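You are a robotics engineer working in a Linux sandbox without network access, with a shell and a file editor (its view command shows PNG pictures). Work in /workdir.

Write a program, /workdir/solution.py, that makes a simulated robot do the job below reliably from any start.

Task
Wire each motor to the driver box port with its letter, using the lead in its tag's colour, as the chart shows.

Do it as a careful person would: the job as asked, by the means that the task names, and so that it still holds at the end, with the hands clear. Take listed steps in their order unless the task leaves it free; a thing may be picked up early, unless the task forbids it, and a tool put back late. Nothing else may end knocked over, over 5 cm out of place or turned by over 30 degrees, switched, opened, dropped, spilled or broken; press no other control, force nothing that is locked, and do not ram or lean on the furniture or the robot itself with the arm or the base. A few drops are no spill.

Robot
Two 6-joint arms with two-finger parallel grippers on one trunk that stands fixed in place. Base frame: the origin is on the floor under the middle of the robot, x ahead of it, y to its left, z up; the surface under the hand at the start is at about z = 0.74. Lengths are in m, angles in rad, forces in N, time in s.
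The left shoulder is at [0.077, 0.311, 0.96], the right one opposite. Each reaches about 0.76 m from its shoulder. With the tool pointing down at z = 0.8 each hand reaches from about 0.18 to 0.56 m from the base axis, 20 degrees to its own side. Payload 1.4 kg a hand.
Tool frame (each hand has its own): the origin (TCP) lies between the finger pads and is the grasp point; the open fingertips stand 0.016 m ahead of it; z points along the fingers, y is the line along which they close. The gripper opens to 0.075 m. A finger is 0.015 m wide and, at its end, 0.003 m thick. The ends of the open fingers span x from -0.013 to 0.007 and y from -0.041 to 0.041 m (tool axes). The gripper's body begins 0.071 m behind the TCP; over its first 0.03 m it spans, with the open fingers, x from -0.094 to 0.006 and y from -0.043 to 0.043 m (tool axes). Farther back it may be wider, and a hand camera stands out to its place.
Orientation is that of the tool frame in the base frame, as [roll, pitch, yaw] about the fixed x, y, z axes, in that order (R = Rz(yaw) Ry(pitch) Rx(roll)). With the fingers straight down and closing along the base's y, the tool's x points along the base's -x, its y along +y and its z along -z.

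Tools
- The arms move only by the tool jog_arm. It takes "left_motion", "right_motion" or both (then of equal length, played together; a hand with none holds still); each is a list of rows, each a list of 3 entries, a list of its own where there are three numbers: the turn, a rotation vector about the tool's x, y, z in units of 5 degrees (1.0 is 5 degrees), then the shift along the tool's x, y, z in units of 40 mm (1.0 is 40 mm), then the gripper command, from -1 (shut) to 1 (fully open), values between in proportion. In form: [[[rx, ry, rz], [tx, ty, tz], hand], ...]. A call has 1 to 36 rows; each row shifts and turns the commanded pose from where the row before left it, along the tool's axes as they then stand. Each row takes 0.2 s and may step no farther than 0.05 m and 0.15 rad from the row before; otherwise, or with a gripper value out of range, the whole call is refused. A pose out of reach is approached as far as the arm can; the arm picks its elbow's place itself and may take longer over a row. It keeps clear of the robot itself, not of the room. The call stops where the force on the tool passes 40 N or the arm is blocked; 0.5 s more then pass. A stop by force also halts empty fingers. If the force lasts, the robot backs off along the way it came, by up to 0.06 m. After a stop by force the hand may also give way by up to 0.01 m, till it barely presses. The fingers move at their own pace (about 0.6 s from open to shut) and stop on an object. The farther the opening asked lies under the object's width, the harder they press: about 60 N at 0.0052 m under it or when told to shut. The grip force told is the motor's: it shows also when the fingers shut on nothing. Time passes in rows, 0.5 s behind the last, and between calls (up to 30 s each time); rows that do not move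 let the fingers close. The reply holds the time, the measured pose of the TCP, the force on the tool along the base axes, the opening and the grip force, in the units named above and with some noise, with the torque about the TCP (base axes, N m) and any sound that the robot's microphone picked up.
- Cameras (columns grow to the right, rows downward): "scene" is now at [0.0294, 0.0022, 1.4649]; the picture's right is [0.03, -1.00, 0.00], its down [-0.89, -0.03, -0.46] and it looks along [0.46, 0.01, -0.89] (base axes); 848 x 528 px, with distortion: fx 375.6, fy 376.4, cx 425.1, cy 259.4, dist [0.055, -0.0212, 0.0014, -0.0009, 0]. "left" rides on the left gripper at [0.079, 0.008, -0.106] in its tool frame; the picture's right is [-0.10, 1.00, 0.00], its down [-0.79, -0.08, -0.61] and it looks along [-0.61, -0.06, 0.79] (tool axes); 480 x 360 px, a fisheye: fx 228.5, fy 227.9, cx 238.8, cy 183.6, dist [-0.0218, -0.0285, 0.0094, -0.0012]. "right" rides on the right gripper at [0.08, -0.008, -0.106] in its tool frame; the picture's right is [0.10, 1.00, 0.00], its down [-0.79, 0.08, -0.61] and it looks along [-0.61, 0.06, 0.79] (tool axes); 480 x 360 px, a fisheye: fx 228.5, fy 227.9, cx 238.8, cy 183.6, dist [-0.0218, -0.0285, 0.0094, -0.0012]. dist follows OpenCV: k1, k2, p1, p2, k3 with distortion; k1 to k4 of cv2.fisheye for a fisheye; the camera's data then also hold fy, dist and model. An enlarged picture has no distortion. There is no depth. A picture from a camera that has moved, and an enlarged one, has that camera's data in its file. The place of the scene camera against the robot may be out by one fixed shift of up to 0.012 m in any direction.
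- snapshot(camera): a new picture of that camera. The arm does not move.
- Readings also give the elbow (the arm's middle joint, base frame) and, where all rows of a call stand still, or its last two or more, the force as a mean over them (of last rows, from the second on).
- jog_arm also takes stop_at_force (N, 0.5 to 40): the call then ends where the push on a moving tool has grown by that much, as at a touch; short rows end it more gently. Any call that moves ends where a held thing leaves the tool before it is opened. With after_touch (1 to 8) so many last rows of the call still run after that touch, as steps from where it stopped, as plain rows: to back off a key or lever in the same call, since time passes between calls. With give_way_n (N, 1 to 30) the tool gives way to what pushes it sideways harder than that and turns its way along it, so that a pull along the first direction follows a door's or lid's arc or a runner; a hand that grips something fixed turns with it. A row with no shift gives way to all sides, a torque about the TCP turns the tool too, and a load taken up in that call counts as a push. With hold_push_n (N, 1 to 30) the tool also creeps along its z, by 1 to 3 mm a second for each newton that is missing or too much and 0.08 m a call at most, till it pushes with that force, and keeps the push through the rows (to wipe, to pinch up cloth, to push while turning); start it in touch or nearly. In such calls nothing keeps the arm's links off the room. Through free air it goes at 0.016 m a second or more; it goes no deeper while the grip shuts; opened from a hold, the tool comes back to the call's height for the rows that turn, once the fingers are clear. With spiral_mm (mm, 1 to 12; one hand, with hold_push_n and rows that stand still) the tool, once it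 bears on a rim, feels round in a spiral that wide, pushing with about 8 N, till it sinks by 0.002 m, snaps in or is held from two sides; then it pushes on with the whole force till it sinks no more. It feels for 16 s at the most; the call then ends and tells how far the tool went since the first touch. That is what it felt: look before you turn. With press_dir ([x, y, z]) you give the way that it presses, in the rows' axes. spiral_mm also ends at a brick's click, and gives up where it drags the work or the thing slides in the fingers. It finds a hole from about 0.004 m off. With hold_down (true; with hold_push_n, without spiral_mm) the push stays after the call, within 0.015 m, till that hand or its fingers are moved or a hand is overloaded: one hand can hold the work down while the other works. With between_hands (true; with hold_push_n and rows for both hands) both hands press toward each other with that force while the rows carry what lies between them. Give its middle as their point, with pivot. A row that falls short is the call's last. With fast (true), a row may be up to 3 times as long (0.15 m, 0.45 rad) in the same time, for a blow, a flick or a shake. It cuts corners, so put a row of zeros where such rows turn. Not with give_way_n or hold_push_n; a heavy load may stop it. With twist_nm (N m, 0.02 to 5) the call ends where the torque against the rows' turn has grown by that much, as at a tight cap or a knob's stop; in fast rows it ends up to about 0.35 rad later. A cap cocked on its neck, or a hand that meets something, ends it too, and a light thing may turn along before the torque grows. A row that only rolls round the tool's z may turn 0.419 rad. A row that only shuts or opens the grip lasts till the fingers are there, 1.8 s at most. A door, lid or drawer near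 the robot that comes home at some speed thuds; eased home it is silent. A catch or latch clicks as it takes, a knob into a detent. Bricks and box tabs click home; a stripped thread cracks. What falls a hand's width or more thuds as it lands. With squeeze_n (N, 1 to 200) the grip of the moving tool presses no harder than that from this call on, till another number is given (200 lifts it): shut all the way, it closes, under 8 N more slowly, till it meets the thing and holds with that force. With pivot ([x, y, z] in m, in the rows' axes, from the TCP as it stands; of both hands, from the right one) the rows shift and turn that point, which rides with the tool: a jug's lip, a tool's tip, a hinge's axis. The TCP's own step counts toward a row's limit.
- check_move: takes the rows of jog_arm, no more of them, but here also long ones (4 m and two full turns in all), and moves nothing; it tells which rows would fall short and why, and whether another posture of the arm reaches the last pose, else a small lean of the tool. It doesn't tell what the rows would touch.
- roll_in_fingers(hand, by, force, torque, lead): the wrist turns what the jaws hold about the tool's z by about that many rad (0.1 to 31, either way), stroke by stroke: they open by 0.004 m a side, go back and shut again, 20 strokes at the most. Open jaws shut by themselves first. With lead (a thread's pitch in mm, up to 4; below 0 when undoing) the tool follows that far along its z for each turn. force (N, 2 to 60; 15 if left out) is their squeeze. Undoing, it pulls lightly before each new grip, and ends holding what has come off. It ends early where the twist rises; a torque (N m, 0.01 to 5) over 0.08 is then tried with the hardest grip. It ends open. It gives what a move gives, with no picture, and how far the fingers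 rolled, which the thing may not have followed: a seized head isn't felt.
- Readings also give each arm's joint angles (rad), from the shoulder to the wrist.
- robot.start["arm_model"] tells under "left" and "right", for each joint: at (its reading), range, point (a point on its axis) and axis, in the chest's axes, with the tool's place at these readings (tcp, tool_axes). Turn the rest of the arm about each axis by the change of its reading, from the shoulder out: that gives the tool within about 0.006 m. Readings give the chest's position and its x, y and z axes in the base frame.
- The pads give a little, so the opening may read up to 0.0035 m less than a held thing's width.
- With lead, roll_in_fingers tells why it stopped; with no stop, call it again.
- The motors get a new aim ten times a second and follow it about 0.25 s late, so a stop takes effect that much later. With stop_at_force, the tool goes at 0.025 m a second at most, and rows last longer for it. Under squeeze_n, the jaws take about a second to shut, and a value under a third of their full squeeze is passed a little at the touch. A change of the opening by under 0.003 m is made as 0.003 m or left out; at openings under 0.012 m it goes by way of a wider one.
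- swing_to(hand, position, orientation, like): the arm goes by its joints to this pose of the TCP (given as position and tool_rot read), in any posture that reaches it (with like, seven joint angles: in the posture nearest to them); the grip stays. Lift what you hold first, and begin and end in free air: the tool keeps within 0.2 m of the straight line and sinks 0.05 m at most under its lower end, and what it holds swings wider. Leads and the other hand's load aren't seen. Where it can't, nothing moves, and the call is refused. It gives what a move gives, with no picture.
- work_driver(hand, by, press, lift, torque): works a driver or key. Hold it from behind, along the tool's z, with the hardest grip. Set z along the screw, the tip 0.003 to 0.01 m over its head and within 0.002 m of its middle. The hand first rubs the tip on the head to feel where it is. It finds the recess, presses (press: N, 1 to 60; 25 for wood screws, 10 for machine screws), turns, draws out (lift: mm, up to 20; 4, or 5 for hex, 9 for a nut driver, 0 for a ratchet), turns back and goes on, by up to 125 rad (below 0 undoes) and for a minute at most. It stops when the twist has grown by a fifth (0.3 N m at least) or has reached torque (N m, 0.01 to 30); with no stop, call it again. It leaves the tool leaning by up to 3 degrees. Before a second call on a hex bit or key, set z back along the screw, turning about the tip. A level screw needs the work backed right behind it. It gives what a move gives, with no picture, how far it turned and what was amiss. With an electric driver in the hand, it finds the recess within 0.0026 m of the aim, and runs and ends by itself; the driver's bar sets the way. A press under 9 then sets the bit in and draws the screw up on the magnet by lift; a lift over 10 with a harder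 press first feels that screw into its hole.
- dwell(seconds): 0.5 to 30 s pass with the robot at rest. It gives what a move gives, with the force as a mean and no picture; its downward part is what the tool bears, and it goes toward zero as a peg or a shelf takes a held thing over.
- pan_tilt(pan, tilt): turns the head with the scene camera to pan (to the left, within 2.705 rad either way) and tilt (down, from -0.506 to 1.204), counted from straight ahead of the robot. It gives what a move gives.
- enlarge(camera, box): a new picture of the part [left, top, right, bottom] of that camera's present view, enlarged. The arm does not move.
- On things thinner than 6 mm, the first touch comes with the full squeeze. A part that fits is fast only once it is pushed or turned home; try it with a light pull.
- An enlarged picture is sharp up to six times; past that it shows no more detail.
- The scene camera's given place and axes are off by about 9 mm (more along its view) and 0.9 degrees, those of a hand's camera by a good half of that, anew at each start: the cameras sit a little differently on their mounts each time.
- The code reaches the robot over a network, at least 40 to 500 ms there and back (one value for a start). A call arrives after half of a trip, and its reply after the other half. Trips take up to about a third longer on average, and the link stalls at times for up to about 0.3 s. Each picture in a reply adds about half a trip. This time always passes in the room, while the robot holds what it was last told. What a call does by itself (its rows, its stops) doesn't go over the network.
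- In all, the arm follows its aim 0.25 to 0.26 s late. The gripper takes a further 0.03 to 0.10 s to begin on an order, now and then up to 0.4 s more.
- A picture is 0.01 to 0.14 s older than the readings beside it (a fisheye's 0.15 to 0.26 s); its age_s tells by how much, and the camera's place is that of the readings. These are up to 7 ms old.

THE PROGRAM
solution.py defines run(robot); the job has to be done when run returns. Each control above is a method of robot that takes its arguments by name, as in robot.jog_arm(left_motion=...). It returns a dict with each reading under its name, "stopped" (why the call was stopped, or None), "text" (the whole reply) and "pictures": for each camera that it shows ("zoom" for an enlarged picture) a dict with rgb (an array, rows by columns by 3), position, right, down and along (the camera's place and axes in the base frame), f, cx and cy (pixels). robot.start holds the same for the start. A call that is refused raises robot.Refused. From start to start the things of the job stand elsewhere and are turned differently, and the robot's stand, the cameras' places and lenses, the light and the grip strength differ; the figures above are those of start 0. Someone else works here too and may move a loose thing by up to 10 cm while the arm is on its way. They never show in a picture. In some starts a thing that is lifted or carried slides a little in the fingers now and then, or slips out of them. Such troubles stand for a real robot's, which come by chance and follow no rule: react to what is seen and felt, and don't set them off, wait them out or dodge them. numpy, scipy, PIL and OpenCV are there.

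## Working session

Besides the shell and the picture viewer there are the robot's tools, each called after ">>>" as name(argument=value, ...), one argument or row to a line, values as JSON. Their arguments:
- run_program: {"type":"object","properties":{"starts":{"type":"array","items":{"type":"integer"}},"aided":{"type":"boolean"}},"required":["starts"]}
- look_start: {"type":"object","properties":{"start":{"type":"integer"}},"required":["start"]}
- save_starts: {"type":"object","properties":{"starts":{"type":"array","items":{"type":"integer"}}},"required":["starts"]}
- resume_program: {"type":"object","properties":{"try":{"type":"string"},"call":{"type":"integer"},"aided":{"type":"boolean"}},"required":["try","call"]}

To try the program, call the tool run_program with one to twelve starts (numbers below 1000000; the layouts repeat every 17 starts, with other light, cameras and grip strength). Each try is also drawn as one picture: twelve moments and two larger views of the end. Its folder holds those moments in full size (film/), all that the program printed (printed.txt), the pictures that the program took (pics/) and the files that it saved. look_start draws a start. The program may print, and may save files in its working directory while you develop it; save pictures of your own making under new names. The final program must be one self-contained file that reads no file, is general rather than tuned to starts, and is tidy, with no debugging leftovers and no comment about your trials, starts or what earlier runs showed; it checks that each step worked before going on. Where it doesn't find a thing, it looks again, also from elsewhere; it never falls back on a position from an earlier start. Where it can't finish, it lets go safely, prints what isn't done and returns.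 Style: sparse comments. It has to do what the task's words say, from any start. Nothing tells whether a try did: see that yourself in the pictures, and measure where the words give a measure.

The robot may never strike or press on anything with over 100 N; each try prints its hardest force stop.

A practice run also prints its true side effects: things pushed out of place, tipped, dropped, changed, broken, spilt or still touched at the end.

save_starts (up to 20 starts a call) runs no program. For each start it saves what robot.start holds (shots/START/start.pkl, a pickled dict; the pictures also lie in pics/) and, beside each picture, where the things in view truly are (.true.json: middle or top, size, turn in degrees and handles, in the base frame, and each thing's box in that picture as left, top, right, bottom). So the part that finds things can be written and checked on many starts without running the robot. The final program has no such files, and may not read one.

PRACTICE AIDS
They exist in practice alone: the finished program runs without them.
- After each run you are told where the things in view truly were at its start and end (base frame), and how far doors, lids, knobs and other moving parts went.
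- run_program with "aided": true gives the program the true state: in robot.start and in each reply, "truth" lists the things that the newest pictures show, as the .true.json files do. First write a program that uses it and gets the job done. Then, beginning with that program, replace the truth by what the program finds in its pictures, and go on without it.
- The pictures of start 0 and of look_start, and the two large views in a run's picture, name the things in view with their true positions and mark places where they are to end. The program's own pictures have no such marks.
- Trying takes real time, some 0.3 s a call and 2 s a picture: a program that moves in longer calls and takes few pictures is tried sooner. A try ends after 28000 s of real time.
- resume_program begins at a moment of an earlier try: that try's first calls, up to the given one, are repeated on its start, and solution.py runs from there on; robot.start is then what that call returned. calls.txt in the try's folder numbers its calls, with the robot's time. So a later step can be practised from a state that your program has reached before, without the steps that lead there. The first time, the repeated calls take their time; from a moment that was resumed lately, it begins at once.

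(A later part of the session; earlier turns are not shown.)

```bash
cd /workdir && ls && wc -l src/*.py exp/*.py && cat build.sh && cat src/0_head.py src/e_hand.py
```

```text
__pycache__
build.sh
exp
geo.py
kin.py
mont.py
pics
runs
shots
solution.py
src
start0
tmp
    10 src/0_head.py
   159 src/a_geom.py
   181 src/b_edges.py
   142 src/c_models.py
   124 src/d_leads.py
    57 src/d_scene.py
   195 src/e_hand.py
   121 src/f_bench.py
   197 src/g_plan.py
   252 src/h_job.py
    37 exp/base.py
    44 exp/click.py
    52 exp/dbg.py
    29 exp/e10.py
    40 exp/e11.py
    31 exp/e2.py
   103 exp/e3.py
    21 exp/e4.py
    28 exp/e5.py
    16 exp/e6.py
    29 exp/e7.py
    25 exp/e8.py
    27 exp/e9.py
    33 exp/fingerfit.py
    74 exp/job1.py
    25 exp/layouts.py
    38 exp/lib.py
    29 exp/offline.py
    73 exp/plugfit.py
    19 exp/rect.py
    75 exp/rigfit.py
    12 exp/s1.py
    25 exp/t1.py
    16 exp/t2.py
    24 exp/t3.py
    25 exp/t4.py
     9 exp/t5.py
     9 exp/t6.py
    16 exp/t7.py
    16 exp/tops.py
  2438 total
#!/bin/bash
# build.sh [python statements or extra files]: debug build of src + exp/dbg.py into solution.py
cd /workdir
python3 - "$@" <<'PY'
import sys,glob,os
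parts=[open(f).read().strip('\n') if os.path.exists(f) else f for f in sorted(glob.glob('src/*.py'))+['exp/dbg.py']+sys.argv[1:]]
open('solution.py','w').write('\n\n\n'.join(parts)+'\n')
PY
python3 -m py_compile solution.py
"""Wires each motor to the driver box port with its letter, using the lead in its tag's colour."""
import itertools

import cv2
import numpy as np
from scipy.ndimage import gaussian_filter1d
from scipy.spatial import cKDTree
from scipy.spatial.transform import Rotation

PIXEL_ORIGIN = 0.5
JOINTS = [0, 1, 3, 4, 5, 6]
STIFFNESS = np.array([80.0, 80.0, 80.0, 10.0, 10.0, 10.0])  # N m per rad
DOWNWARD = np.diag([-1.0, 1.0, -1.0])


class Setback(Exception):
    """A step did not go as planned, so the scene has to be looked at anew."""


def leaning(yaw, lean):
    """The tool pointing down and forward by lean, with its camera behind it."""
    return turn([0, 0, yaw]) @ turn([0, -lean, 0]) @ DOWNWARD


def lifted(frame, height):
    return pose(at=(0, 0, height)) @ frame


def between(start, end, share):
    rot = start[:3, :3] @ turn(share * turn_of(start[:3, :3].T @ end[:3, :3]))
    return pose(rot, start[:3, 3] + share * (end[:3, 3] - start[:3, 3]))


def gap(start, end):
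    return norm(end[:3, 3] - start[:3, 3]), norm(turn_of(start[:3, :3].T @ end[:3, :3]))


class Arm:
    def __init__(self, start, side):
        model = start["arm_model"][side]
        chest = pose(np.array(start["chest axes"]).T, start["chest position"])
        self.home = np.array(model["at"])[JOINTS]
        self.limits = np.array(model["range"])[JOINTS]
        self.points = apply(chest, np.array(model["point"])[JOINTS])
        self.axes = unit(np.array(model["axis"])[JOINTS] @ chest[:3, :3].T)
        self.tool = chest @ pose(turn(turn_of(np.array(model["tool_axes"]).T)), model["tcp"])

    def forward(self, angles):
        frame, points, axes = np.eye(4), [], []
        for point, axis, rot in zip(self.points, self.axes, turn(self.axes * (angles - self.home)[:, None])):
            points.append(apply(frame, point))
            axes.append(frame[:3, :3] @ axis)
            frame = frame @ pose(rot, point - rot @ point)
        return frame @ self.tool, np.array(points), np.array(axes)

    def solve(self, target, angles=None):
        """Joint angles for a tool pose, or None where it is out of reach."""
        if angles is None:
            toward = target[:2, 3] - self.points[0, :2]
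            swing = np.arctan2(toward[1], toward[0]) * self.axes[0, 2]
            angles = np.array([swing, 0.6, 1.8, 0.4, 1.57, 0.0])
        for _ in range(25):
            frame, points, axes = self.forward(angles)
            miss = np.r_[target[:3, 3] - frame[:3, 3], 0.3 * turn_of(target[:3, :3] @ frame[:3, :3].T)]
            if norm(miss) < 2e-5:
                return angles
            jacobian = np.r_[np.cross(axes, frame[:3, 3] - points).T, 0.3 * axes.T]
            change = jacobian.T @ np.linalg.solve(jacobian @ jacobian.T + 1e-5 * np.eye(6), miss)
            angles = np.clip(angles + change * min(1.0, 0.6 / np.abs(change).max()), *self.limits.T)
        return None

    def ease(self, target):
        """How far (rad) the pose keeps from the joints' ends and a stretched elbow; below 0 out of reach."""
        angles = self.solve(target)
        if angles is None:
            return -1.0
        room = np.minimum(angles - self.limits[:, 0], self.limits[:, 1] - angles)
        return float(min(3 * room.min(), angles[2] - 0.35))


class Hand:
    """One arm. Poses given to it are true ones; its readings are off by offset and skew."""

    def __init__(self, robot, side):
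        self.robot, self.side = robot, side
        self.sign = 1 if side == "left" else -1
        self.arm = Arm(robot.start, side)
        self.read(robot.start)
        self.aim = self.sensed.copy()
        self.order = min(self.opening, FULL_OPENING)
        self.camera = inverse(self.sensed) @ camera_pose(robot.start["pictures"][side])
        self.offset, self.skew, self.lag = np.zeros(3), np.eye(3), np.zeros(3)
        self.held = None
        self.lens = View(robot.start["pictures"][side])

    def read(self, reply):
        self.reply = reply
        rot = Rotation.from_euler("xyz", reply[self.side + "_tool_rot"]).as_matrix()
        self.sensed = pose(rot, reply[self.side + "_position"])
        self.opening = reply[self.side + "_gripper_width"]

    @property
    def tool(self):
        return pose(self.sensed[:3, :3] @ self.skew, self.sensed[:3, 3] + self.offset)

    def as_read(self, tool):
        return pose(tool[:3, :3] @ self.skew.T, tool[:3, 3] - self.offset)

    def learn(self, tool):
        """Takes in the tool's true pose as a picture showed it."""
        self.skew = self.sensed[:3, :3].T @ tool[:3, :3]
        self.offset = tool[:3, 3] - self.sensed[:3, 3]

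    def jog(self, aims, may_stop=False):
        """Plays a row for each aim, or several where one would be too long."""
        steps = [self.aim]
        for aim in aims:
            start = steps[-1]
            count = max(1, int(np.ceil(np.max(np.divide(gap(start, aim), (0.049, 0.145))))))
            steps += [between(start, aim, (i + 1) / count) for i in range(count)]
        grip = float(np.clip(2 * self.order / FULL_OPENING - 1, -1, 1))
        for first in range(1, len(steps), 36):
            rows = []
            for aim in steps[first:first + 36]:
                step = inverse(self.aim) @ aim
                rows.append([(turn_of(step[:3, :3]) / np.radians(5)).tolist(), (step[:3, 3] / 0.04).tolist(), grip])
                self.aim = aim
            self.read(self.robot.jog_arm(**{self.side + "_motion": rows}))
            if self.reply["stopped"]:
                self.aim = self.sensed.copy()
                if may_stop:
                    return
                raise Setback(f"the {self.side} arm stopped: {self.reply['stopped']}")

    def move(self, *tools, speed=0.24):
        """Goes through true tool poses on straight lines, starting and ending gently."""
        stops = [self.aim] + [self.as_read(tool) for tool in tools]
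        lengths = [max(shift / (0.2 * speed), angle / min(0.14, 0.8 * speed), 1e-6)
                   for shift, angle in itertools.starmap(gap, zip(stops, stops[1:]))]
        marks = np.r_[0, np.cumsum(lengths)]
        count = int(np.ceil(marks[-1] + (1.5 if marks[-1] > 1 else 0)))
        pace = np.minimum(np.minimum(np.arange(count), np.arange(count)[::-1]) * 0.4 + 0.45, 1)
        aims = []
        for mark in np.cumsum(pace) / pace.sum() * marks[-1]:
            leg = min(np.searchsorted(marks, mark), len(lengths)) - 1
            aims.append(between(stops[leg], stops[leg + 1], (mark - marks[leg]) / lengths[leg]))
        self.lag = np.zeros(3)
        self.jog(aims)

    def creep(self, tool, tolerance=np.inf):
        """A short step, with the command led by as much as the soft joints have stayed behind."""
        for _ in range(4):
            goal = pose(at=self.lag) @ self.as_read(tool)
            count = int(gap(self.aim, goal)[0] / 0.015) + 1
            self.jog([between(self.aim, goal, (i + 1) / count) for i in range(count)])
            miss = tool[:3, 3] - self.tool[:3, 3]
            self.lag = np.clip(self.lag + 0.75 * miss, -0.012, 0.012)
            if norm(miss) < tolerance:
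                break

    def pressing(self, tool, force, point):
        """The aim at which the joints, bent by a force at point, leave the tool in its pose."""
        angles = self.arm.solve(self.as_read(tool))
        if angles is None:
            raise Setback("the socket is out of reach")
        _, points, axes = self.arm.forward(angles)
        torques = np.cross(axes, point - self.offset - points) @ force
        return pose(at=self.lag) @ self.arm.forward(angles + torques / STIFFNESS)[0]

    def set_opening(self, opening):
        self.order = opening
        self.jog([self.aim], may_stop=True)

    def can_reach(self, *tools):
        return all(self.arm.ease(self.as_read(tool)) > 0.12 for tool in tools)

    def view(self, picture):
        view = View(picture, self.tool @ self.camera)
        for hull in hand_hulls(self.opening):
            block(view, apply(self.tool, hull), 0.8 * MM)
        return view

    def look(self):
        return self.view(self.robot.snapshot(camera=self.side)["pictures"][self.side])

    def look_closely(self, point, half_width):
        self.lens.camera = self.tool @ self.camera
        middle = np.clip(self.lens.project(point), 60, self.lens.size - 60)
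        half = np.clip(half_width * self.lens.focal[0] / norm(point - self.lens.eye), 30, 120)
        box = np.r_[np.maximum(middle - half, 0), np.minimum(middle + half, self.lens.size)]
        return self.view(self.robot.enlarge(camera=self.side, box=[int(v) for v in box])["pictures"]["zoom"])

    def find_fingers(self):
        """Corrects the camera's place on the tool from where it sees the fingertips."""
        view = self.look_closely(apply(self.tool, APEX), self.opening / 2 + 0.025)
        view.camera, view.blocked = self.camera, 0 * view.blocked
        parts = [(finger_edges(self.opening), "grey")]
        toward = unit(APEX - view.eye)
        across = unit(np.cross(toward, FRONT))
        shifts = grid(np.arange(-20, 21, 2), np.arange(-13, 14), np.arange(-13, 14)) * MM
        frame = best_shift(view, parts, np.eye(4), shifts @ [toward, across, np.cross(toward, across)], 0.7 * MM)
        fit = fit_model([view], lambda eye: parts, frame, [0.01] * 3 + [0.004] * 3, stages=(2, 1.4, 1, 1))
        if fit.share > 0.7:
            self.camera = inverse(fit.frame) @ self.camera
        return fit.share > 0.7
```

```bash
cd /workdir && cat src/f_bench.py src/g_plan.py
```

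```text
TABLE_Z = 0.74
HEAD_POSES = ((0.0, 1.03), (0.25, 0.95), (-0.25, 0.95), (0.0, 0.8))
TABLE_HALVES = [grid((-0.3, 0.32), ys, [0]) for ys in ((-0.06, 0.66), (-0.66, 0.06))]


class Lead:
    """One connection to make: its two sockets, by their y on the rig, and what was last seen of its lead."""

    def __init__(self, colour, letter, motor, port):
        self.colour, self.letter, self.motor, self.port = colour, letter, motor, port
        self.seated = []
        self.plugs, self.points = [], np.zeros((0, 3))
        self.setbacks, self.moved_aside, self.changes_side = 0, False, None

    @property
    def empty(self):
        return [y for y in sorted((self.motor, self.port), reverse=True) if y not in self.seated]


class Bench:
    """The table as the head camera shows it. The rig's place in that picture defines the true frame."""

    def __init__(self, robot):
        self.robot = robot
        self.rig, self.leads = None, []

    def picture(self, points=None):
        if points is None:
            view = View(self.robot.snapshot(camera="scene")["pictures"]["scene"])
        else:
            view = View(self.robot.enlarge(camera="scene", box=pixel_box(self.lens, points))["pictures"]["zoom"])
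        view.camera = self.correction @ view.camera
        return view

    def find_rig(self, pan, tilt):
        self.robot.pan_tilt(pan=pan, tilt=tilt)
        self.correction = np.eye(4)
        self.lens = self.picture()
        leeway = [0.02] * 5 + [0.05]
        guess = box_candidates(self.lens, TABLE_Z)[0]
        view = self.picture(apply(guess, grid((-0.03, 0.1), (-0.28, 0.28), (0, 0.07))))
        fit = fit_model([view], RigModel(), guess, leeway)
        ports, motors, colours = read_labels([view], fit.frame)
        model = RigModel(ports)
        fit = fit_model([view], model, fit.frame, leeway)
        note('rig', show(fit.frame), '%.2f %d' % (fit.share, fit.support), ports, motors, colours)  #D
        if fit.share < 0.55:
            return False
        if self.rig is None:
            self.rig, self.model = flat(*fit.frame[:2, 3], TABLE_Z, heading(fit.frame)), model
            self.leads = [Lead(colour, letter, y, PORT_Y[ports.index(letter)])
                          for colour, letter, y in zip(colours, motors, MOTOR_Y)]
        self.correction = self.rig @ inverse(fit.frame)
        self.lens.camera = self.correction @ self.lens.camera
        return True

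    def seat(self, y):
        return self.rig @ pose(at=(-PLUG_BODY[1, 0], y, SOCKET_Z))

    def local(self, points):
        return apply(inverse(self.rig), points)

    def solids(self):
        """Boxes in the rig's frame: the rig and the plugs that sit in it, with the start of their cables."""
        stub = np.array([(-50, -8, 25), (0, 8, 42)]) * MM
        return np.array(list(RIG_SOLIDS) + [at_y(stub, y) for lead in self.leads for y in lead.seated])

    def hide_rig(self, view):
        for solid in self.solids():
            block(view, apply(self.rig, corners(solid)), 1.5 * MM)

    def hide_chart(self, view):
        """Blocks the large pale things in the view; returns the part of the table that they cover."""
        pale = ((view.layer("white") > 1.3 * GREY) & (view.blocked < 0.01)).astype(np.uint8)
        pale = cv2.morphologyEx(pale, cv2.MORPH_CLOSE, np.ones((17, 17), np.uint8))
        pale = cv2.morphologyEx(pale, cv2.MORPH_OPEN, np.ones((19, 19), np.uint8))
        view.blocked[cv2.dilate(pale, np.ones((5, 5), np.uint8)) > 0] = 1
        rows, columns = np.nonzero(pale[::5, ::5])
        points = on_level(view, 5 * np.c_[columns, rows], TABLE_Z) if len(rows) else np.zeros((0, 3))
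        return points[self.local(points)[:, 0] > BOX[1, 0] - 0.02]

    def survey(self):
        self.views = [self.picture(apply(self.rig, half)) for half in TABLE_HALVES]
        for lead in self.leads:
            lead.seated = [y for y in lead.seated if self.shows_plug(lead.colour, self.seat(y))]
        for view in self.views:
            self.hide_rig(view)
        self.chart = cKDTree(np.concatenate([self.hide_chart(view) for view in self.views])[:, :2])
        for lead in self.leads:
            points = np.concatenate([coloured_points(view, lead.colour, TABLE_Z + CABLE_RADIUS) for view in self.views])
            points = points[self.local(points)[:, 0] < 0.3]
            if len(points):
                points = points[cKDTree(points).query_ball_point(points, 6 * MM, return_length=True) > 10]
            lead.points, lead.plugs = points, []

    def shows_plug(self, colour, plug):
        view = min(self.views, key=lambda v: norm(v.project(plug[:3, 3]) - v.size / 2))
        top = apply(plug, grid(np.arange(-9, 8, 2) * MM, (-4 * MM, 0, 4 * MM), [PLUG_BODY[1, 2]]))
        share = sample(view.tint(colour), view.project(top)).mean()
        if share < 0.9: note('seated?', colour, share)  #D
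        return share > 0.5

    def find_plugs(self, lead):
        leeway = [0.01, 0.01, 0.0005, 0.02, 0.02, 0.2]
        fits = [fit for view in self.views for fit in find_plugs(view, lead.colour, TABLE_Z, leeway)]
        lead.plugs = []
        for fit in sorted(fits, key=lambda fit: -fit.votes):
            if len(lead.plugs) < len(lead.empty) and all(gap(fit.frame, plug)[0] > 0.011 for plug in lead.plugs):
                lead.plugs.append(flat(*fit.frame[:2, 3], TABLE_Z + PLUG_BODY[1, 2], heading(fit.frame)))
                note('plug', lead.colour, show(inverse(self.rig) @ fit.frame), '%.2f %.2f' % (fit.share, fit.agreement))  #D

    def others(self, lead):
        return np.concatenate([other.points for other in self.leads if other is not lead])

    def distance_to_rig(self, points):
        solids, local = self.solids(), self.local(points)[:, None]
        return norm(np.maximum(np.maximum(solids[:, 0] - local, local - solids[:, 1]), 0)).min()

    def clearance(self, points):
        """How near the points come to the rig, its plugs or the chart."""
        return min(self.distance_to_rig(points), self.chart.query(points[:, :2])[0].min() - 0.008)
PICK_OPENING = 0.032
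RIG_END = MOTOR_Y[0] + MOTOR_PLATE[1, 1]
LANE = -0.08  # plugs travel along the rig this far in front of it
TABLE_ROOM = np.array([(-0.21, -0.6), (0.15, 0.6)])


def plug_grasp(lean):
    """The tool's pose in the plug's frame: the fingers hold the rear of the body and leave the nose free."""
    return pose(leaning(0, np.radians(lean)), (-8.5 * MM, 0, -5 * MM)) @ pose(at=-APEX)


def cable_grasp(lean):
    return pose(leaning(0, np.radians(lean)), (-2 * MM, 0, -CABLE_RADIUS)) @ pose(at=-APEX)


def hand_points(opening):
    """Points all over the fingers, the gripper's body and the camera, in the tool frame."""
    camera = np.r_[grid((0.079, 0.103), (-0.02, 0.02), (-0.138, -0.114)), [(0.009, 0, -0.075)]]
    pairs = np.array([pair for hull in hand_hulls(opening) + [camera] for pair in itertools.combinations(hull, 2)])
    points = np.concatenate([pairs[:, 0] + share * (pairs[:, 1] - pairs[:, 0]) for share in np.linspace(0, 1, 5)])
    return points[np.unique(np.round(points / (5 * MM)), axis=0, return_index=True)[1]]


OPEN_HAND = hand_points(PICK_OPENING)


def middle_of(plugs):
    nose = np.sum([plug[:3, 0] for plug in plugs], 0)
    return flat(*np.mean([plug[:3, 3] for plug in plugs], 0), np.arctan2(nose[1], nose[0]))


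def trailer(hitch, rear, stops):
    """The moves of a stiff thing that slides on its rear while its hitch is led through the stops."""
    length, first = norm((hitch - rear)[:2]), np.arctan2(*(hitch - rear)[1::-1])
    moves, now = [], hitch
    for stop in stops:
        count = int(np.ceil(norm(stop - now) / 0.03))
        for now in np.linspace(now, stop, count + 1)[1:]:
            rear = now - length * unit((now - rear) * (1, 1, 0))
            moves.append(flat(*now, wrap(np.arctan2(*(now - rear)[1::-1]) - first)) @ pose(at=-hitch))
    return moves


class Planner:
    """Chooses hands, grasps and ways from what the bench last showed."""

    def __init__(self, bench, hands):
        self.bench, self.hands = bench, hands

    def pairs(self, lead, plugs):
        """Each empty socket with its plug: left goes to left, so that the cable neither loops nor twists."""
        across = middle_of(plugs)[:3, 1]
        return dict(zip(lead.empty, sorted(plugs, key=lambda plug: -across @ plug[:3, 3])))

    def grasps(self, plug, leans, side):
        """The hands and grasps that can take a plug up, the hand on that side first."""
        for hand, lean in itertools.product(sorted(self.hands, key=lambda hand: -hand.sign * side), leans):
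            tool = plug @ plug_grasp(lean)
            if hand.can_reach(tool, lifted(tool, 0.05)) and self.bench.clearance(apply(tool, OPEN_HAND)) > 4 * MM:
                yield hand, plug_grasp(lean)

    def to_lane(self, lead, plugs, plug):
        """The way for a plug from beside the rig to the lane in front of it."""
        rig, local = self.bench.rig, self.bench.local(np.array([other[:3, 3] for other in plugs]))
        x, y, _ = self.bench.local(plug[:3, 3])
        way = [lifted(plug, 0.03)]
        if x > -0.05 and abs(y) > RIG_END - 0.02:
            outward = np.sign(y) * max(0.0, RIG_END + 0.03 - np.abs(local[:, 1]).min())
            back = max(min(LANE + 0.02 - x, -0.035 - local[:, 0].max()), -0.1 - x)
            way += [pose(at=rig[:3, :3] @ (share * back, outward, 0.035)) @ plug for share in (0.3, 1)]
        return way

    def plug_in(self, lead, plugs, y):
        """Takes a plug to its socket: (hand, grasp, plug, way)."""
        bench, pairs = self.bench, self.pairs(lead, plugs)
        plug, seat = pairs.pop(y), bench.seat(y)
        if any((bench.local(other[:3, 3])[1] - y) * np.sign(socket - y) < 0.025 for socket, other in pairs.items()):
            return None
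        way = self.to_lane(lead, plugs, plug)
        away = bench.local(way[-1][:3, 3])[1] - y
        if abs(away) > 0.06:
            way.append(bench.rig @ pose(at=(LANE, y + 0.02 * np.sign(away), 0.055)))
        way.append(seat @ pose(at=(-0.045, 0, 0.003)))
        for hand, grasp in self.grasps(plug, (40, 45, 35), seat[1, 3] + 0.3 * plug[1, 3]):
            if hand.can_reach(seat @ pose(at=(0.015, 0, 0)) @ grasp, *(stop @ grasp for stop in way[1:])):
                return hand, grasp, plug, way
        return None

    def lay_down(self, lead, plugs, y):
        """Takes the plug that lies nearer to the socket's side to a free place: (hand, grasp, plug, way)."""
        bench, pairs = self.bench, self.pairs(lead, plugs)
        now = np.mean([bench.local(plug[:3, 3])[1] for plug in plugs])
        side = np.sign(y - now)
        socket = max(pairs, key=lambda socket: side * socket)
        plug, wanted = pairs[socket], y if socket == y else y + 0.06 * side
        first = self.to_lane(lead, plugs, plug)
        start = bench.local(first[-1][:3, 3])[1]
        spots = grid((LANE, LANE - 0.025), wanted + np.arange(-0.2, 0.061, 0.02) * side, np.radians([45, 25, 0]) * side)
        places = [bench.rig @ flat(x, y, PLUG_BODY[1, 2] + 1.5 * MM, yaw) for x, y, yaw in spots]
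        room = distances([apply(place, grid((-0.025, 0, 0.02), [0], [0])) for place in places], bench.others(lead)).min(1)
        swing = np.radians(45) * np.clip(abs(wanted - start) / 0.25, 0, 1) * (len(plugs) > 1)
        costs = (np.abs(spots[:, 1] - wanted) + 0.06 * np.abs(np.abs(spots[:, 2]) - swing) + 0.5 * (LANE - spots[:, 0])
                 + 5 * np.maximum(0.03 - room, 0))
        grasps = list(self.grasps(plug, (40, 45, 35, 25), now))
        for index, (hand, grasp) in itertools.product(np.argsort(costs)[:25], grasps):
            way, place = list(first), places[index]
            if abs(spots[index, 1] - start) > 0.2:
                way.append(bench.rig @ flat(LANE, start + 0.17 * side, 0.05, spots[index, 2]))
            way += [lifted(place, 0.04), place]
            if gap(place, plug)[0] > 0.03 and hand.can_reach(*(stop @ grasp for stop in way[:0:-1])):
                return hand, grasp, plug, way
        return None

    def by_plug(self, lead, plugs, points):
        """The next move with a plug in the hand, as (socket or None, plan); None if there is none."""
        if len(plugs) != len(lead.empty):
            return None
        local = self.bench.local(np.r_[points, [plug[:3, 3] for plug in plugs]])
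        if np.mean((local[:, 0] > 0.02) & (np.abs(local[:, 1]) < RIG_END - 0.01)) > 0.02:
            return None
        y = lead.port if lead.port in lead.empty else lead.motor
        for socket, way_to in ((y, self.plug_in), (None, self.lay_down)):
            plan = way_to(lead, plugs, y)
            if plan:
                return socket, plan
        return None

    def in_the_way(self, lead):
        """Another loose lead that touches this one."""
        for other in self.bench.leads:
            if other is not lead and not other.seated and np.sum(distances(other.points, lead.points) < 3 * MM) > 8:
                return other
        return None

    def grips(self, lead):
        """Hands and tool poses on the cable, best first: at its bend, or behind its last loose plug."""
        bench, found = self.bench, []
        ends = [plug[:3, 3] for plug in lead.plugs] or lead.points[[np.argmax(bench.local(lead.points)[:, 0])]]
        frames = strands(lead.points)
        spots = np.array([frame[:3, 3] for frame in frames]).reshape(-1, 3)
        spans, room = distances(spots, ends), distances(spots, bench.others(lead))
        wanted = 0.055 if lead.seated else np.max(spans, initial=0, where=spans < 0.2)
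        for frame, span, free in zip(frames, spans, room):
            for yaw, lean in itertools.product((0, np.pi), (15, 25, 35)):
                askew = abs(wrap(heading(frame) + yaw - heading(bench.rig)))
                if span > 0.035 and abs(span - wanted) < 0.08 and askew < 1.8:
                    cost = abs(span - wanted) + 4 * max(0.0, 0.028 - free) + 0.001 * lean + 0.02 * askew
                    found.append((cost, frame @ flat(0, 0, 0, yaw) @ cable_grasp(lean)))
        for (_, tool), hand in itertools.product(sorted(found, key=lambda item: item[0]), self.hands):
            if (hand.sign * tool[1, 3] > -0.15 and bench.clearance(apply(tool, OPEN_HAND)) > 0.01
                    and hand.can_reach(tool, lifted(tool, 0.06))):
                yield hand, tool

    def tracks(self, lead, hitch, rear, aside):
        """Ways to tow the lead, as lists of moves, best first."""
        bench, found = self.bench, []
        rot, others = bench.rig[:3, :3], cKDTree(bench.others(lead)[:, :2])
        ends = np.array([plug[:3, 3] for plug in lead.plugs] or [rear])
        loose = lead.points[distances(lead.points, ends) < norm(hitch - rear) + 0.03][::25]
        outward = rot[:, 1] * np.sign(bench.local(hitch)[1])
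        for out, length, angle in grid((0, 0.06, 0.12), (0.05, 0.1, 0.15, 0.2, 0.26), np.radians(np.arange(0, 360, 20))):
            direction = rot @ (np.cos(angle), np.sin(angle), 0)
            stops = [hitch + out * outward, hitch + out * outward + length * direction]
            goal = bench.local(stops[-1])[:2]
            tethered = any(norm(goal - (-0.04, y)) > 0.24 for y in lead.seated)
            if tethered or np.any((goal < TABLE_ROOM[0]) | (goal > TABLE_ROOM[1])) or direction @ unit(hitch - rear) < -0.3:
                continue
            moves = trailer(hitch, rear, stops)
            scrape = min(0.02, bench.distance_to_rig(np.concatenate([apply(move, ends) for move in moves[1:]])))
            after = bench.local(apply(moves[-1], ends))
            room = others.query(apply(moves[-1], loose)[:, :2])[0].min(initial=1)
            cost = out + length + 8 * (0.02 - scrape) + (12 if aside else 5) * max(0.0, (0.05 if aside else 0.025) - room)
            if aside:
                cost += 3 * max(0.0, RIG_END + 0.15 - np.abs(after[:, 1]).min())
            cost += 4 * max(0.0, -0.15 - after[:, 0].min()) + 2 * max(0.0, after[:, 0].max() - 0.08)
            found.append((cost, moves))
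        return [moves for _, moves in sorted(found, key=lambda item: item[0])[:25]]

    def by_cable(self, lead, aside=False):
        """Tows the lead, with its plugs on their noses, to where they can be taken up: (hand, grip, way)."""
        fallback = None
        if len(lead.points) < 100:
            return None
        for hand, grip in itertools.islice(self.grips(lead), 0, 16, 5):
            hitch = apply(grip, APEX)
            rear = middle_of(lead.plugs)[:3, 3] if lead.plugs else lead.points[np.argmax(distances(lead.points, [hitch]))]
            tilt = pose(at=rear) @ pose(turn(0.25 * np.cross(unit(hitch - rear), UP))) @ pose(at=-rear)
            for moves in self.tracks(lead, hitch, rear, aside):
                raised = lifted(tilt @ grip, 0.005)
                way = [raised] + [move @ raised for move in moves] + [lifted(moves[-1] @ grip, 0.003)]
                if not hand.can_reach(*way[::-2]) or min(self.bench.clearance(apply(tool, OPEN_HAND)) for tool in way) < 0.006:
                    continue
                plugs = [moves[-1] @ plug for plug in lead.plugs]
                if len(plugs) != len(lead.empty) or self.by_plug(lead, plugs, apply(moves[-1], lead.points)):
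                    return hand, grip, way
                fallback = fallback or (hand, grip, way)
        return fallback
```

```bash
cd /workdir && cat src/h_job.py exp/dbg.py
```

```text
MOST_SETBACKS = 8
SEARCH = np.array([(0, 0), (0, 1.2), (1.5, 0), (-1.5, 0), (0, -1.5)]) * MM
WIGGLE = np.array([(5, 0), (0, 5), (-6, 0), (0, -5), (5, 0), (0, 5), (-3, 0), (0, 0)]) * MM


class Job:
    def __init__(self, robot):
        self.robot = robot
        self.bench = Bench(robot)
        self.hands = [Hand(robot, side) for side in ("left", "right")]
        self.planner = Planner(self.bench, self.hands)

    def park(self, hand):
        rest = pose(leaning(0, 0.3), (0.2, hand.sign * 0.53, 1.0))
        if gap(hand.tool, rest)[0] > 0.05:
            hand.move(lifted(hand.tool, max(0.0, TABLE_Z + 0.1 - hand.tool[2, 3])), rest)

    def prepare(self):
        for hand in self.hands:
            self.park(hand)
        if not any(self.bench.find_rig(*head) for head in HEAD_POSES):
            raise Setback("the driver box and the motors were not found")
        for hand in self.hands:
            for y in (0.15, 0.1, 0.2):
                hand.order = FULL_OPENING
                hand.move(self.bench.rig @ pose(leaning(0, 0.2), (-0.16, hand.sign * y, 0.125)))
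                if hand.find_fingers() and self.see_rig(hand, hand.sign * y, reach=0.045):
                    break
            self.park(hand)

    def see_rig(self, hand, y, reach=0.0):
        """Learns where the hand truly is from its view of the rig around y; returns that view."""
        rig, model = self.bench.rig, self.bench.model
        if reach:
            view = hand.look()
            edges = model(self.bench.local(view.eye))[0][0]
            guess = slide_model(view, [(edges.pick(np.abs(edges.points[:, 1] - y) < 0.14), "white")], rig, reach)
            fit = fit_model([view], model, guess, [0.015] * 3 + [0.05] * 3, stages=(4, 3, 2, 1.4, 1, 1))
            note(' wide rig %.2f %d' % (fit.share, fit.support))  #D
            if fit.share < 0.45:
                return None
            hand.learn(rig @ inverse(fit.frame) @ hand.tool)
        view = hand.look_closely(apply(rig, (0, y, 0.03)), 0.06)
        fit = fit_model([view], model, rig, [0.008] * 3 + [0.04] * 3)
        note(' rig %.2f %d' % (fit.share, fit.support), np.sqrt(np.diag(fit.spread))[:3] * 1000, 'moved at socket', (apply(inverse(rig) @ fit.frame, (0, y, SOCKET_Z)) - (0, y, SOCKET_Z)) * 1000)  #D
        if fit.share < 0.45 or fit.support < 25:
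            return None
        view.camera = rig @ inverse(fit.frame) @ view.camera
        hand.learn(rig @ inverse(fit.frame) @ hand.tool)
        note('  offset', hand.offset * 1000, np.degrees(turn_of(hand.skew)))  #D
        return view

    def see_held(self, hand, colour, view=None):
        """Finds how the plug lies in the fingers."""
        plug, leeway = hand.tool @ hand.held, [0.003] * 3 + [0.1] * 3
        view = view or hand.look_closely(plug[:3, 3], 0.028)
        fit = fit_model([view], PlugModel(colour), plug, leeway)
        if fit.share < 0.75 or fit.support < 18:
            note('  held fit poor %.2f %d' % (fit.share, fit.support))  #D
            view = hand.look_closely(plug[:3, 3], 0.03)
            guesses = [plug @ pose(turn([0, pitch, 0]), (0, 0, z)) for pitch in np.radians(np.arange(-40, 41, 10))
                       for z in (0, -4 * MM, 4 * MM, -8 * MM)]
            fit = fit_plug(view, colour, guesses, [0.005, 0.002, 0.005, 0.05, 0.2, 0.05])
        note('  held', show(plug_grasp(40) @ inverse(hand.tool) @ fit.frame), '%.2f %d' % (fit.share, fit.support), hand.opening)  #D
        if fit.share < 0.6 or fit.support < 12 or not 0.01 < hand.opening < 0.019:
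            raise Setback(f"the {colour} plug is not in the fingers as it should be")
        hand.held = inverse(hand.tool) @ fit.frame

    def pick(self, hand, grasp, plug, colour):
        def tool_on(plug):
            pitch = np.clip(-np.arcsin(plug[2, 0]), -0.06, 0.35)
            return flat(*plug[:3, 3], heading(plug)) @ pose(turn([0, pitch, 0])) @ grasp

        hand.order = PICK_OPENING
        hand.move(lifted(plug @ grasp, 0.1), lifted(plug @ grasp, 0.04))
        fit = plug_near(hand.look_closely(plug[:3, 3], 0.055), colour, plug)
        if fit is None:
            raise Setback(f"the {colour} plug is not where it was seen")
        note(' seen', show(inverse(plug) @ fit.frame), '%.2f %.2f' % (fit.share, fit.agreement))  #D
        hand.creep(lifted(tool_on(fit.frame), 0.016))
        for _ in range(4):
            plug = fit.frame
            fit = fit_plug(hand.look_closely(plug[:3, 3], 0.03), colour, [plug], [0.005] * 3 + [0.08, 0.08, 0.1])
            if fit.share < 0.55 or fit.agreement < 0.6:
                raise Setback(f"the {colour} plug is no longer between the fingers")
            tool = tool_on(fit.frame)
            miss = fit.frame[:3, :3].T @ (apply(hand.tool, APEX) - apply(tool, APEX))
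            note(' plug %.2f %.2f' % (fit.share, fit.agreement), eul(fit.frame), 'miss', miss * 1000)  #D
            if np.all(np.abs(miss) < np.array([2.5, 3, 2]) * MM):
                break
            hand.creep(tool, 2 * MM)
        hand.set_opening(0.0)
        hand.held = inverse(hand.tool) @ fit.frame
        hand.move(lifted(hand.tool, 0.025), speed=0.12)
        self.see_held(hand, colour)

    def insert(self, hand, colour, y):
        seat = self.bench.seat(y)

        def at(back, aside=(0, 0)):
            return seat @ pose(at=(-back, *aside)) @ inverse(hand.held)

        def push(tool, force, down=0.0):
            return hand.pressing(tool, seat[:3, :3] @ (force, 0, -down * force), apply(seat, (PLUG_BODY[1, 0], 0, 0)))

        def place():
            return (inverse(seat) @ hand.tool @ hand.held)[:3, 3]

        def look(reach):
            view = self.see_rig(hand, y, reach) or self.see_rig(hand, y, 0.035)
            if view is None:
                raise Setback("the socket is not to be seen")
            self.see_held(hand, colour, view)
            apex, *front = apply(inverse(hand.held), np.array([APEX, (-0.008, 0, 0.016), (-0.036, 0, -0.017)]))
            if max(front[0][0], front[1][0]) > PLUG_BODY[1, 0] - 2 * MM or apex[0] < PLUG_BODY[0, 0] - 2 * MM or apex[2] > 2 * MM:
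                raise Setback(f"the {colour} plug is held badly")
            note('  place', show(inverse(seat) @ hand.tool @ hand.held))  #D

        for attempt, aside in enumerate(SEARCH):
            if attempt:
                hand.move(at(0.036), speed=0.1)
            look(0.0 if attempt else 0.025)
            hand.creep(at(0.028, aside))
            hand.creep(at(0.019, aside))
            look(0.0)
            hand.creep(at(0.013, aside))
            hand.creep(at(0.009, aside))
            note('  before', place() * 1000)  #D
            for round_ in range(3):
                touch = [] if round_ else [push(at(0.005, aside), force) for force in (0, 1.2, 2)]
                hand.jog(touch + [push(at(0.005, aside + step), 2) for step in WIGGLE])
                miss = aside - place()[1:]
                note('  wiggled', place() * 1000)  #D
                if np.abs(miss).max() < 1.5 * MM:
                    break
                hand.lag += seat[:3, 1:3] @ miss
            peak = 23 + 1.5 * attempt
            forces = np.r_[np.linspace(5, peak, 6), peak, np.linspace(peak - 4, 0, 6)]
            hand.jog([push(at(0.002, aside), force, 0.15) for force in forces], may_stop=True)
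            snapped = "snap" in str(hand.reply.get("heard"))
            note('  pushed', place() * 1000, hand.reply['stopped'], snapped)  #D
            hand.jog([push(at(0.002, aside), force) for force in (-1.5, -3)])
            note('  pulled', place() * 1000)  #D
            if place()[0] > -0.005 and (snapped or attempt):
                hand.jog([pose(at=hand.lag) @ hand.sensed])
                return
        raise Setback(f"the {colour} plug did not go into its socket")

    def let_go(self, hand):
        hand.set_opening(0.028)
        hand.held = None
        hand.move(pose(at=self.bench.rig[:3, :3] @ (-0.008, 0, 0.045)) @ hand.tool, speed=0.12)

    def carry(self, lead, socket, hand, grasp, plug, way):
        """Takes a plug along the way and into the socket; with no socket, lays it down."""
        note('CARRY', lead.colour, hand.side, socket, *(show(inverse(self.bench.rig) @ stop) for stop in [plug] + way))  #D
        self.pick(hand, grasp, plug, lead.colour)
        hand.move(*(stop @ inverse(hand.held) for stop in way[1:]), speed=0.16)
        if socket is not None:
            self.insert(hand, lead.colour, socket)
            lead.seated.append(socket)
        self.let_go(hand)

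    def tow(self, lead, hand, grip, way):
        """Takes the lead by its cable and pulls it along the way."""
        note('TOW', lead.colour, hand.side, *(show(inverse(self.bench.rig) @ stop) for stop in [grip] + way[::3] + way[-1:]))  #D
        hand.order = PICK_OPENING
        hand.move(lifted(grip, 0.11), lifted(grip, 0.035))
        tip = apply(grip, APEX)
        view = hand.look_closely(tip, 0.05)
        self.bench.hide_rig(view)
        near = [frame[:3, 3] for frame in strands(coloured_points(view, lead.colour, TABLE_Z + CABLE_RADIUS))
                if abs(frame[:3, 0] @ grip[:3, 1]) < 0.4]
        if distances(tip, near) > 0.022:
            raise Setback(f"the {lead.colour} cable is not where it was seen")
        cable = min(near, key=lambda point: norm(point - tip))
        note(' cable', (cable - tip) * 1000)  #D
        grip = pose(at=(cable - tip) * (1, 1, 0)) @ grip
        hand.move(lifted(grip, 0.012), lifted(grip, -0.012), speed=0.1)
        hand.set_opening(0.0)
        note(' gripped', hand.opening, show(inverse(grip) @ hand.tool))  #D
        hand.held = pose(at=APEX)
        hand.move(*way, speed=0.14)
        self.let_go(hand)

    def put_down(self, hand):
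        """After a setback: lays whatever the hand holds on the table and lets go."""
        if hand.held is not None:
            x = self.bench.local(apply(hand.tool, APEX))[0]
            near_rig = abs(self.bench.local(apply(hand.tool, APEX))[1]) < RIG_END + 0.03
            clear = pose(at=self.bench.rig[:3, :3] @ (min(0.0, -0.085 - x) * near_rig, 0, 0)) @ hand.tool
            hand.move(clear, lifted(clear, TABLE_Z + 3 * MM - apply(clear, APEX)[2]), speed=0.1)
            self.let_go(hand)

    def step(self, lead):
        """Brings one lead a step further."""
        bench, planner = self.bench, self.planner
        bench.find_plugs(lead)
        other = None if lead.seated else planner.in_the_way(lead)
        if other is not None and not other.moved_aside:
            other.moved_aside = True
            bench.find_plugs(other)
            plan = planner.by_cable(other, aside=True)
            if plan:
                return self.tow(other, *plan)
        plan = planner.by_plug(lead, lead.plugs, lead.points)
        if plan:
            return self.carry(lead, plan[0], *plan[1])
        plan = planner.by_cable(lead)
        if plan:
            return self.tow(lead, *plan)
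        raise Setback(f"the {lead.colour} lead is out of sight or reach")

    def urgency(self, lead):
        """Leads that have to change sides go first, and take up the room before their motors only when all have."""
        if lead.changes_side is None and len(lead.points):
            lead.changes_side = np.median(self.bench.local(lead.points)[:, 1]) * lead.motor < 0
        stage = bool(lead.seated) if lead.changes_side else 3 - bool(lead.seated)
        return lead.setbacks // 3, stage

    def work(self):
        for _ in range(45):
            self.bench.survey()
            checkpoint(self)  #D
            todo = [lead for lead in self.bench.leads if lead.empty and lead.setbacks < MOST_SETBACKS]
            if not todo:
                return
            lead = min(todo, key=self.urgency)
            try:
                self.step(lead)
            except Setback as setback:
                note('SETBACK', setback)  #D
                lead.setbacks += 1
                if STRICT: return  #D
            for hand in self.hands:
                self.put_down(hand)
                self.park(hand)
            if LIMIT and REC.t > LIMIT: return self.bench.survey()  #D


def run(robot):
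    robot = Recorder(robot)  #D
    job = Job(robot)
    robot.job = job  #D
    try:
        job.prepare()
        job.work()
    except Setback as setback:
        print("Stopped:", setback)
    for lead in job.bench.leads:
        if lead.empty:
            print(f"Not done: motor {lead.letter} is not wired to port {lead.letter} with the {lead.colour} lead.")
import pickle, os, time, copy
np.set_printoptions(precision=1,suppress=True,linewidth=200)
LOG=open('log.txt','w')
REC=None; FILM=False; STRICT=False; LIMIT=0
def note(*a): print('[%d %.0fs]'%((REC.n,REC.t) if REC else (0,0)),*a,file=LOG,flush=True)
def show(T): return '%s %s'%(T[:3,3]*1000,np.degrees(Rotation.from_matrix(T[:3,:3]).as_euler('xyz')))
class Recorder:
    def __init__(self,robot,n=0):
        global REC
        self.robot,self.n,self.start,self.Refused=robot,n,robot.start,robot.Refused; self.f=open('replies.pkl','wb'); REC=self; self.job=None; self.npic=0; self.t=0
    def __getattr__(self,name):
        fn=getattr(self.robot,name)
        def call(**kw):
            self.n+=1
            r=fn(**kw)
            self.t=r.get('time_s',self.t)
            aims={h.side:(h.aim.copy(),h.tool) for h in self.job.hands} if self.job else None
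            pickle.dump((self.n,name,kw,dict({k:v for k,v in r.items() if k not in('pictures',)},cams={k:{a:b for a,b in p.items() if a!='rgb'} for k,p in (r.get('pictures') or {}).items()}),aims),self.f); self.f.flush()
            for k,p in (r.get('pictures') or {}).items():
                os.makedirs('p',exist_ok=True); cv2.imwrite('p/%04d_%s.jpg'%(self.n,kw.get('camera',k)),p['rgb'][...,::-1],[1,92])
            extra=[l for l in r['text'].split('\n') if l.split(':')[0] not in KNOWN and 'joints allow' not in l]
            if extra and name!='enlarge' and name!='snapshot': note('   SAYS',extra)
            return r
        return call
KNOWN={'time_s','chest position','chest axes','head pan, tilt','truth'}|{s+'_'+k for s in('left','right') for k in ('position','tool_rot','contact_force','mean force','ft_torque','gripper_width','grip_force','joint angles','elbow')}
def freeze(o,memo):
    if isinstance(o,cKDTree): return o
    if isinstance(o,Recorder): return ('__robot__',)
    if type(o).__module__==Hand.__module__ and not isinstance(o,Exception):
        if id(o) in memo: return ('__ref__',id(o))
        memo.add(id(o))
        d={k:v for k,v in vars(o).items()}
        if isinstance(o,View): d.update(rgb=np.zeros((2,2,3),'f4'),layers={},blocked=np.zeros((2,2),'f4'))
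        if 'reply' in d: d['reply']={k:v for k,v in d['reply'].items() if k!='pictures'}
        return ('__obj__',type(o).__name__,{k:freeze(v,memo) for k,v in d.items()},id(o))
    if isinstance(o,dict): return {k:freeze(v,memo) for k,v in o.items()}
    if isinstance(o,list): return [freeze(v,memo) for v in o]
    return o
def thaw(o,robot,memo):
    if isinstance(o,tuple) and o and isinstance(o[0],str):
        if o[0]=='__robot__': return robot
        if o[0]=='__ref__': return memo[o[1]]
        if o[0]=='__obj__':
            x=memo[o[3]]=object.__new__(globals()[o[1]]); x.__dict__.update({k:thaw(v,robot,memo) for k,v in o[2].items()}); return x
    if isinstance(o,dict): return {k:thaw(v,robot,memo) for k,v in o.items()}
    if isinstance(o,list): return [thaw(v,robot,memo) for v in o]
    return o
def checkpoint(job,tag=''):
    os.makedirs('ck',exist_ok=True); pickle.dump(freeze(job,set()),open('ck/%d.pkl'%REC.n,'wb')); note('CHECKPOINT',REC.n,tag)
def restore(robot,run,n):
    rec=Recorder(robot,n); rec.job=thaw(pickle.load(open('/workdir/runs/%s/ck/%d.pkl'%(run,n),'rb')),rec,{}); return rec.job
def eul(T): return np.degrees(Rotation.from_matrix(T[:3,:3]).as_euler('xyz'))
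```

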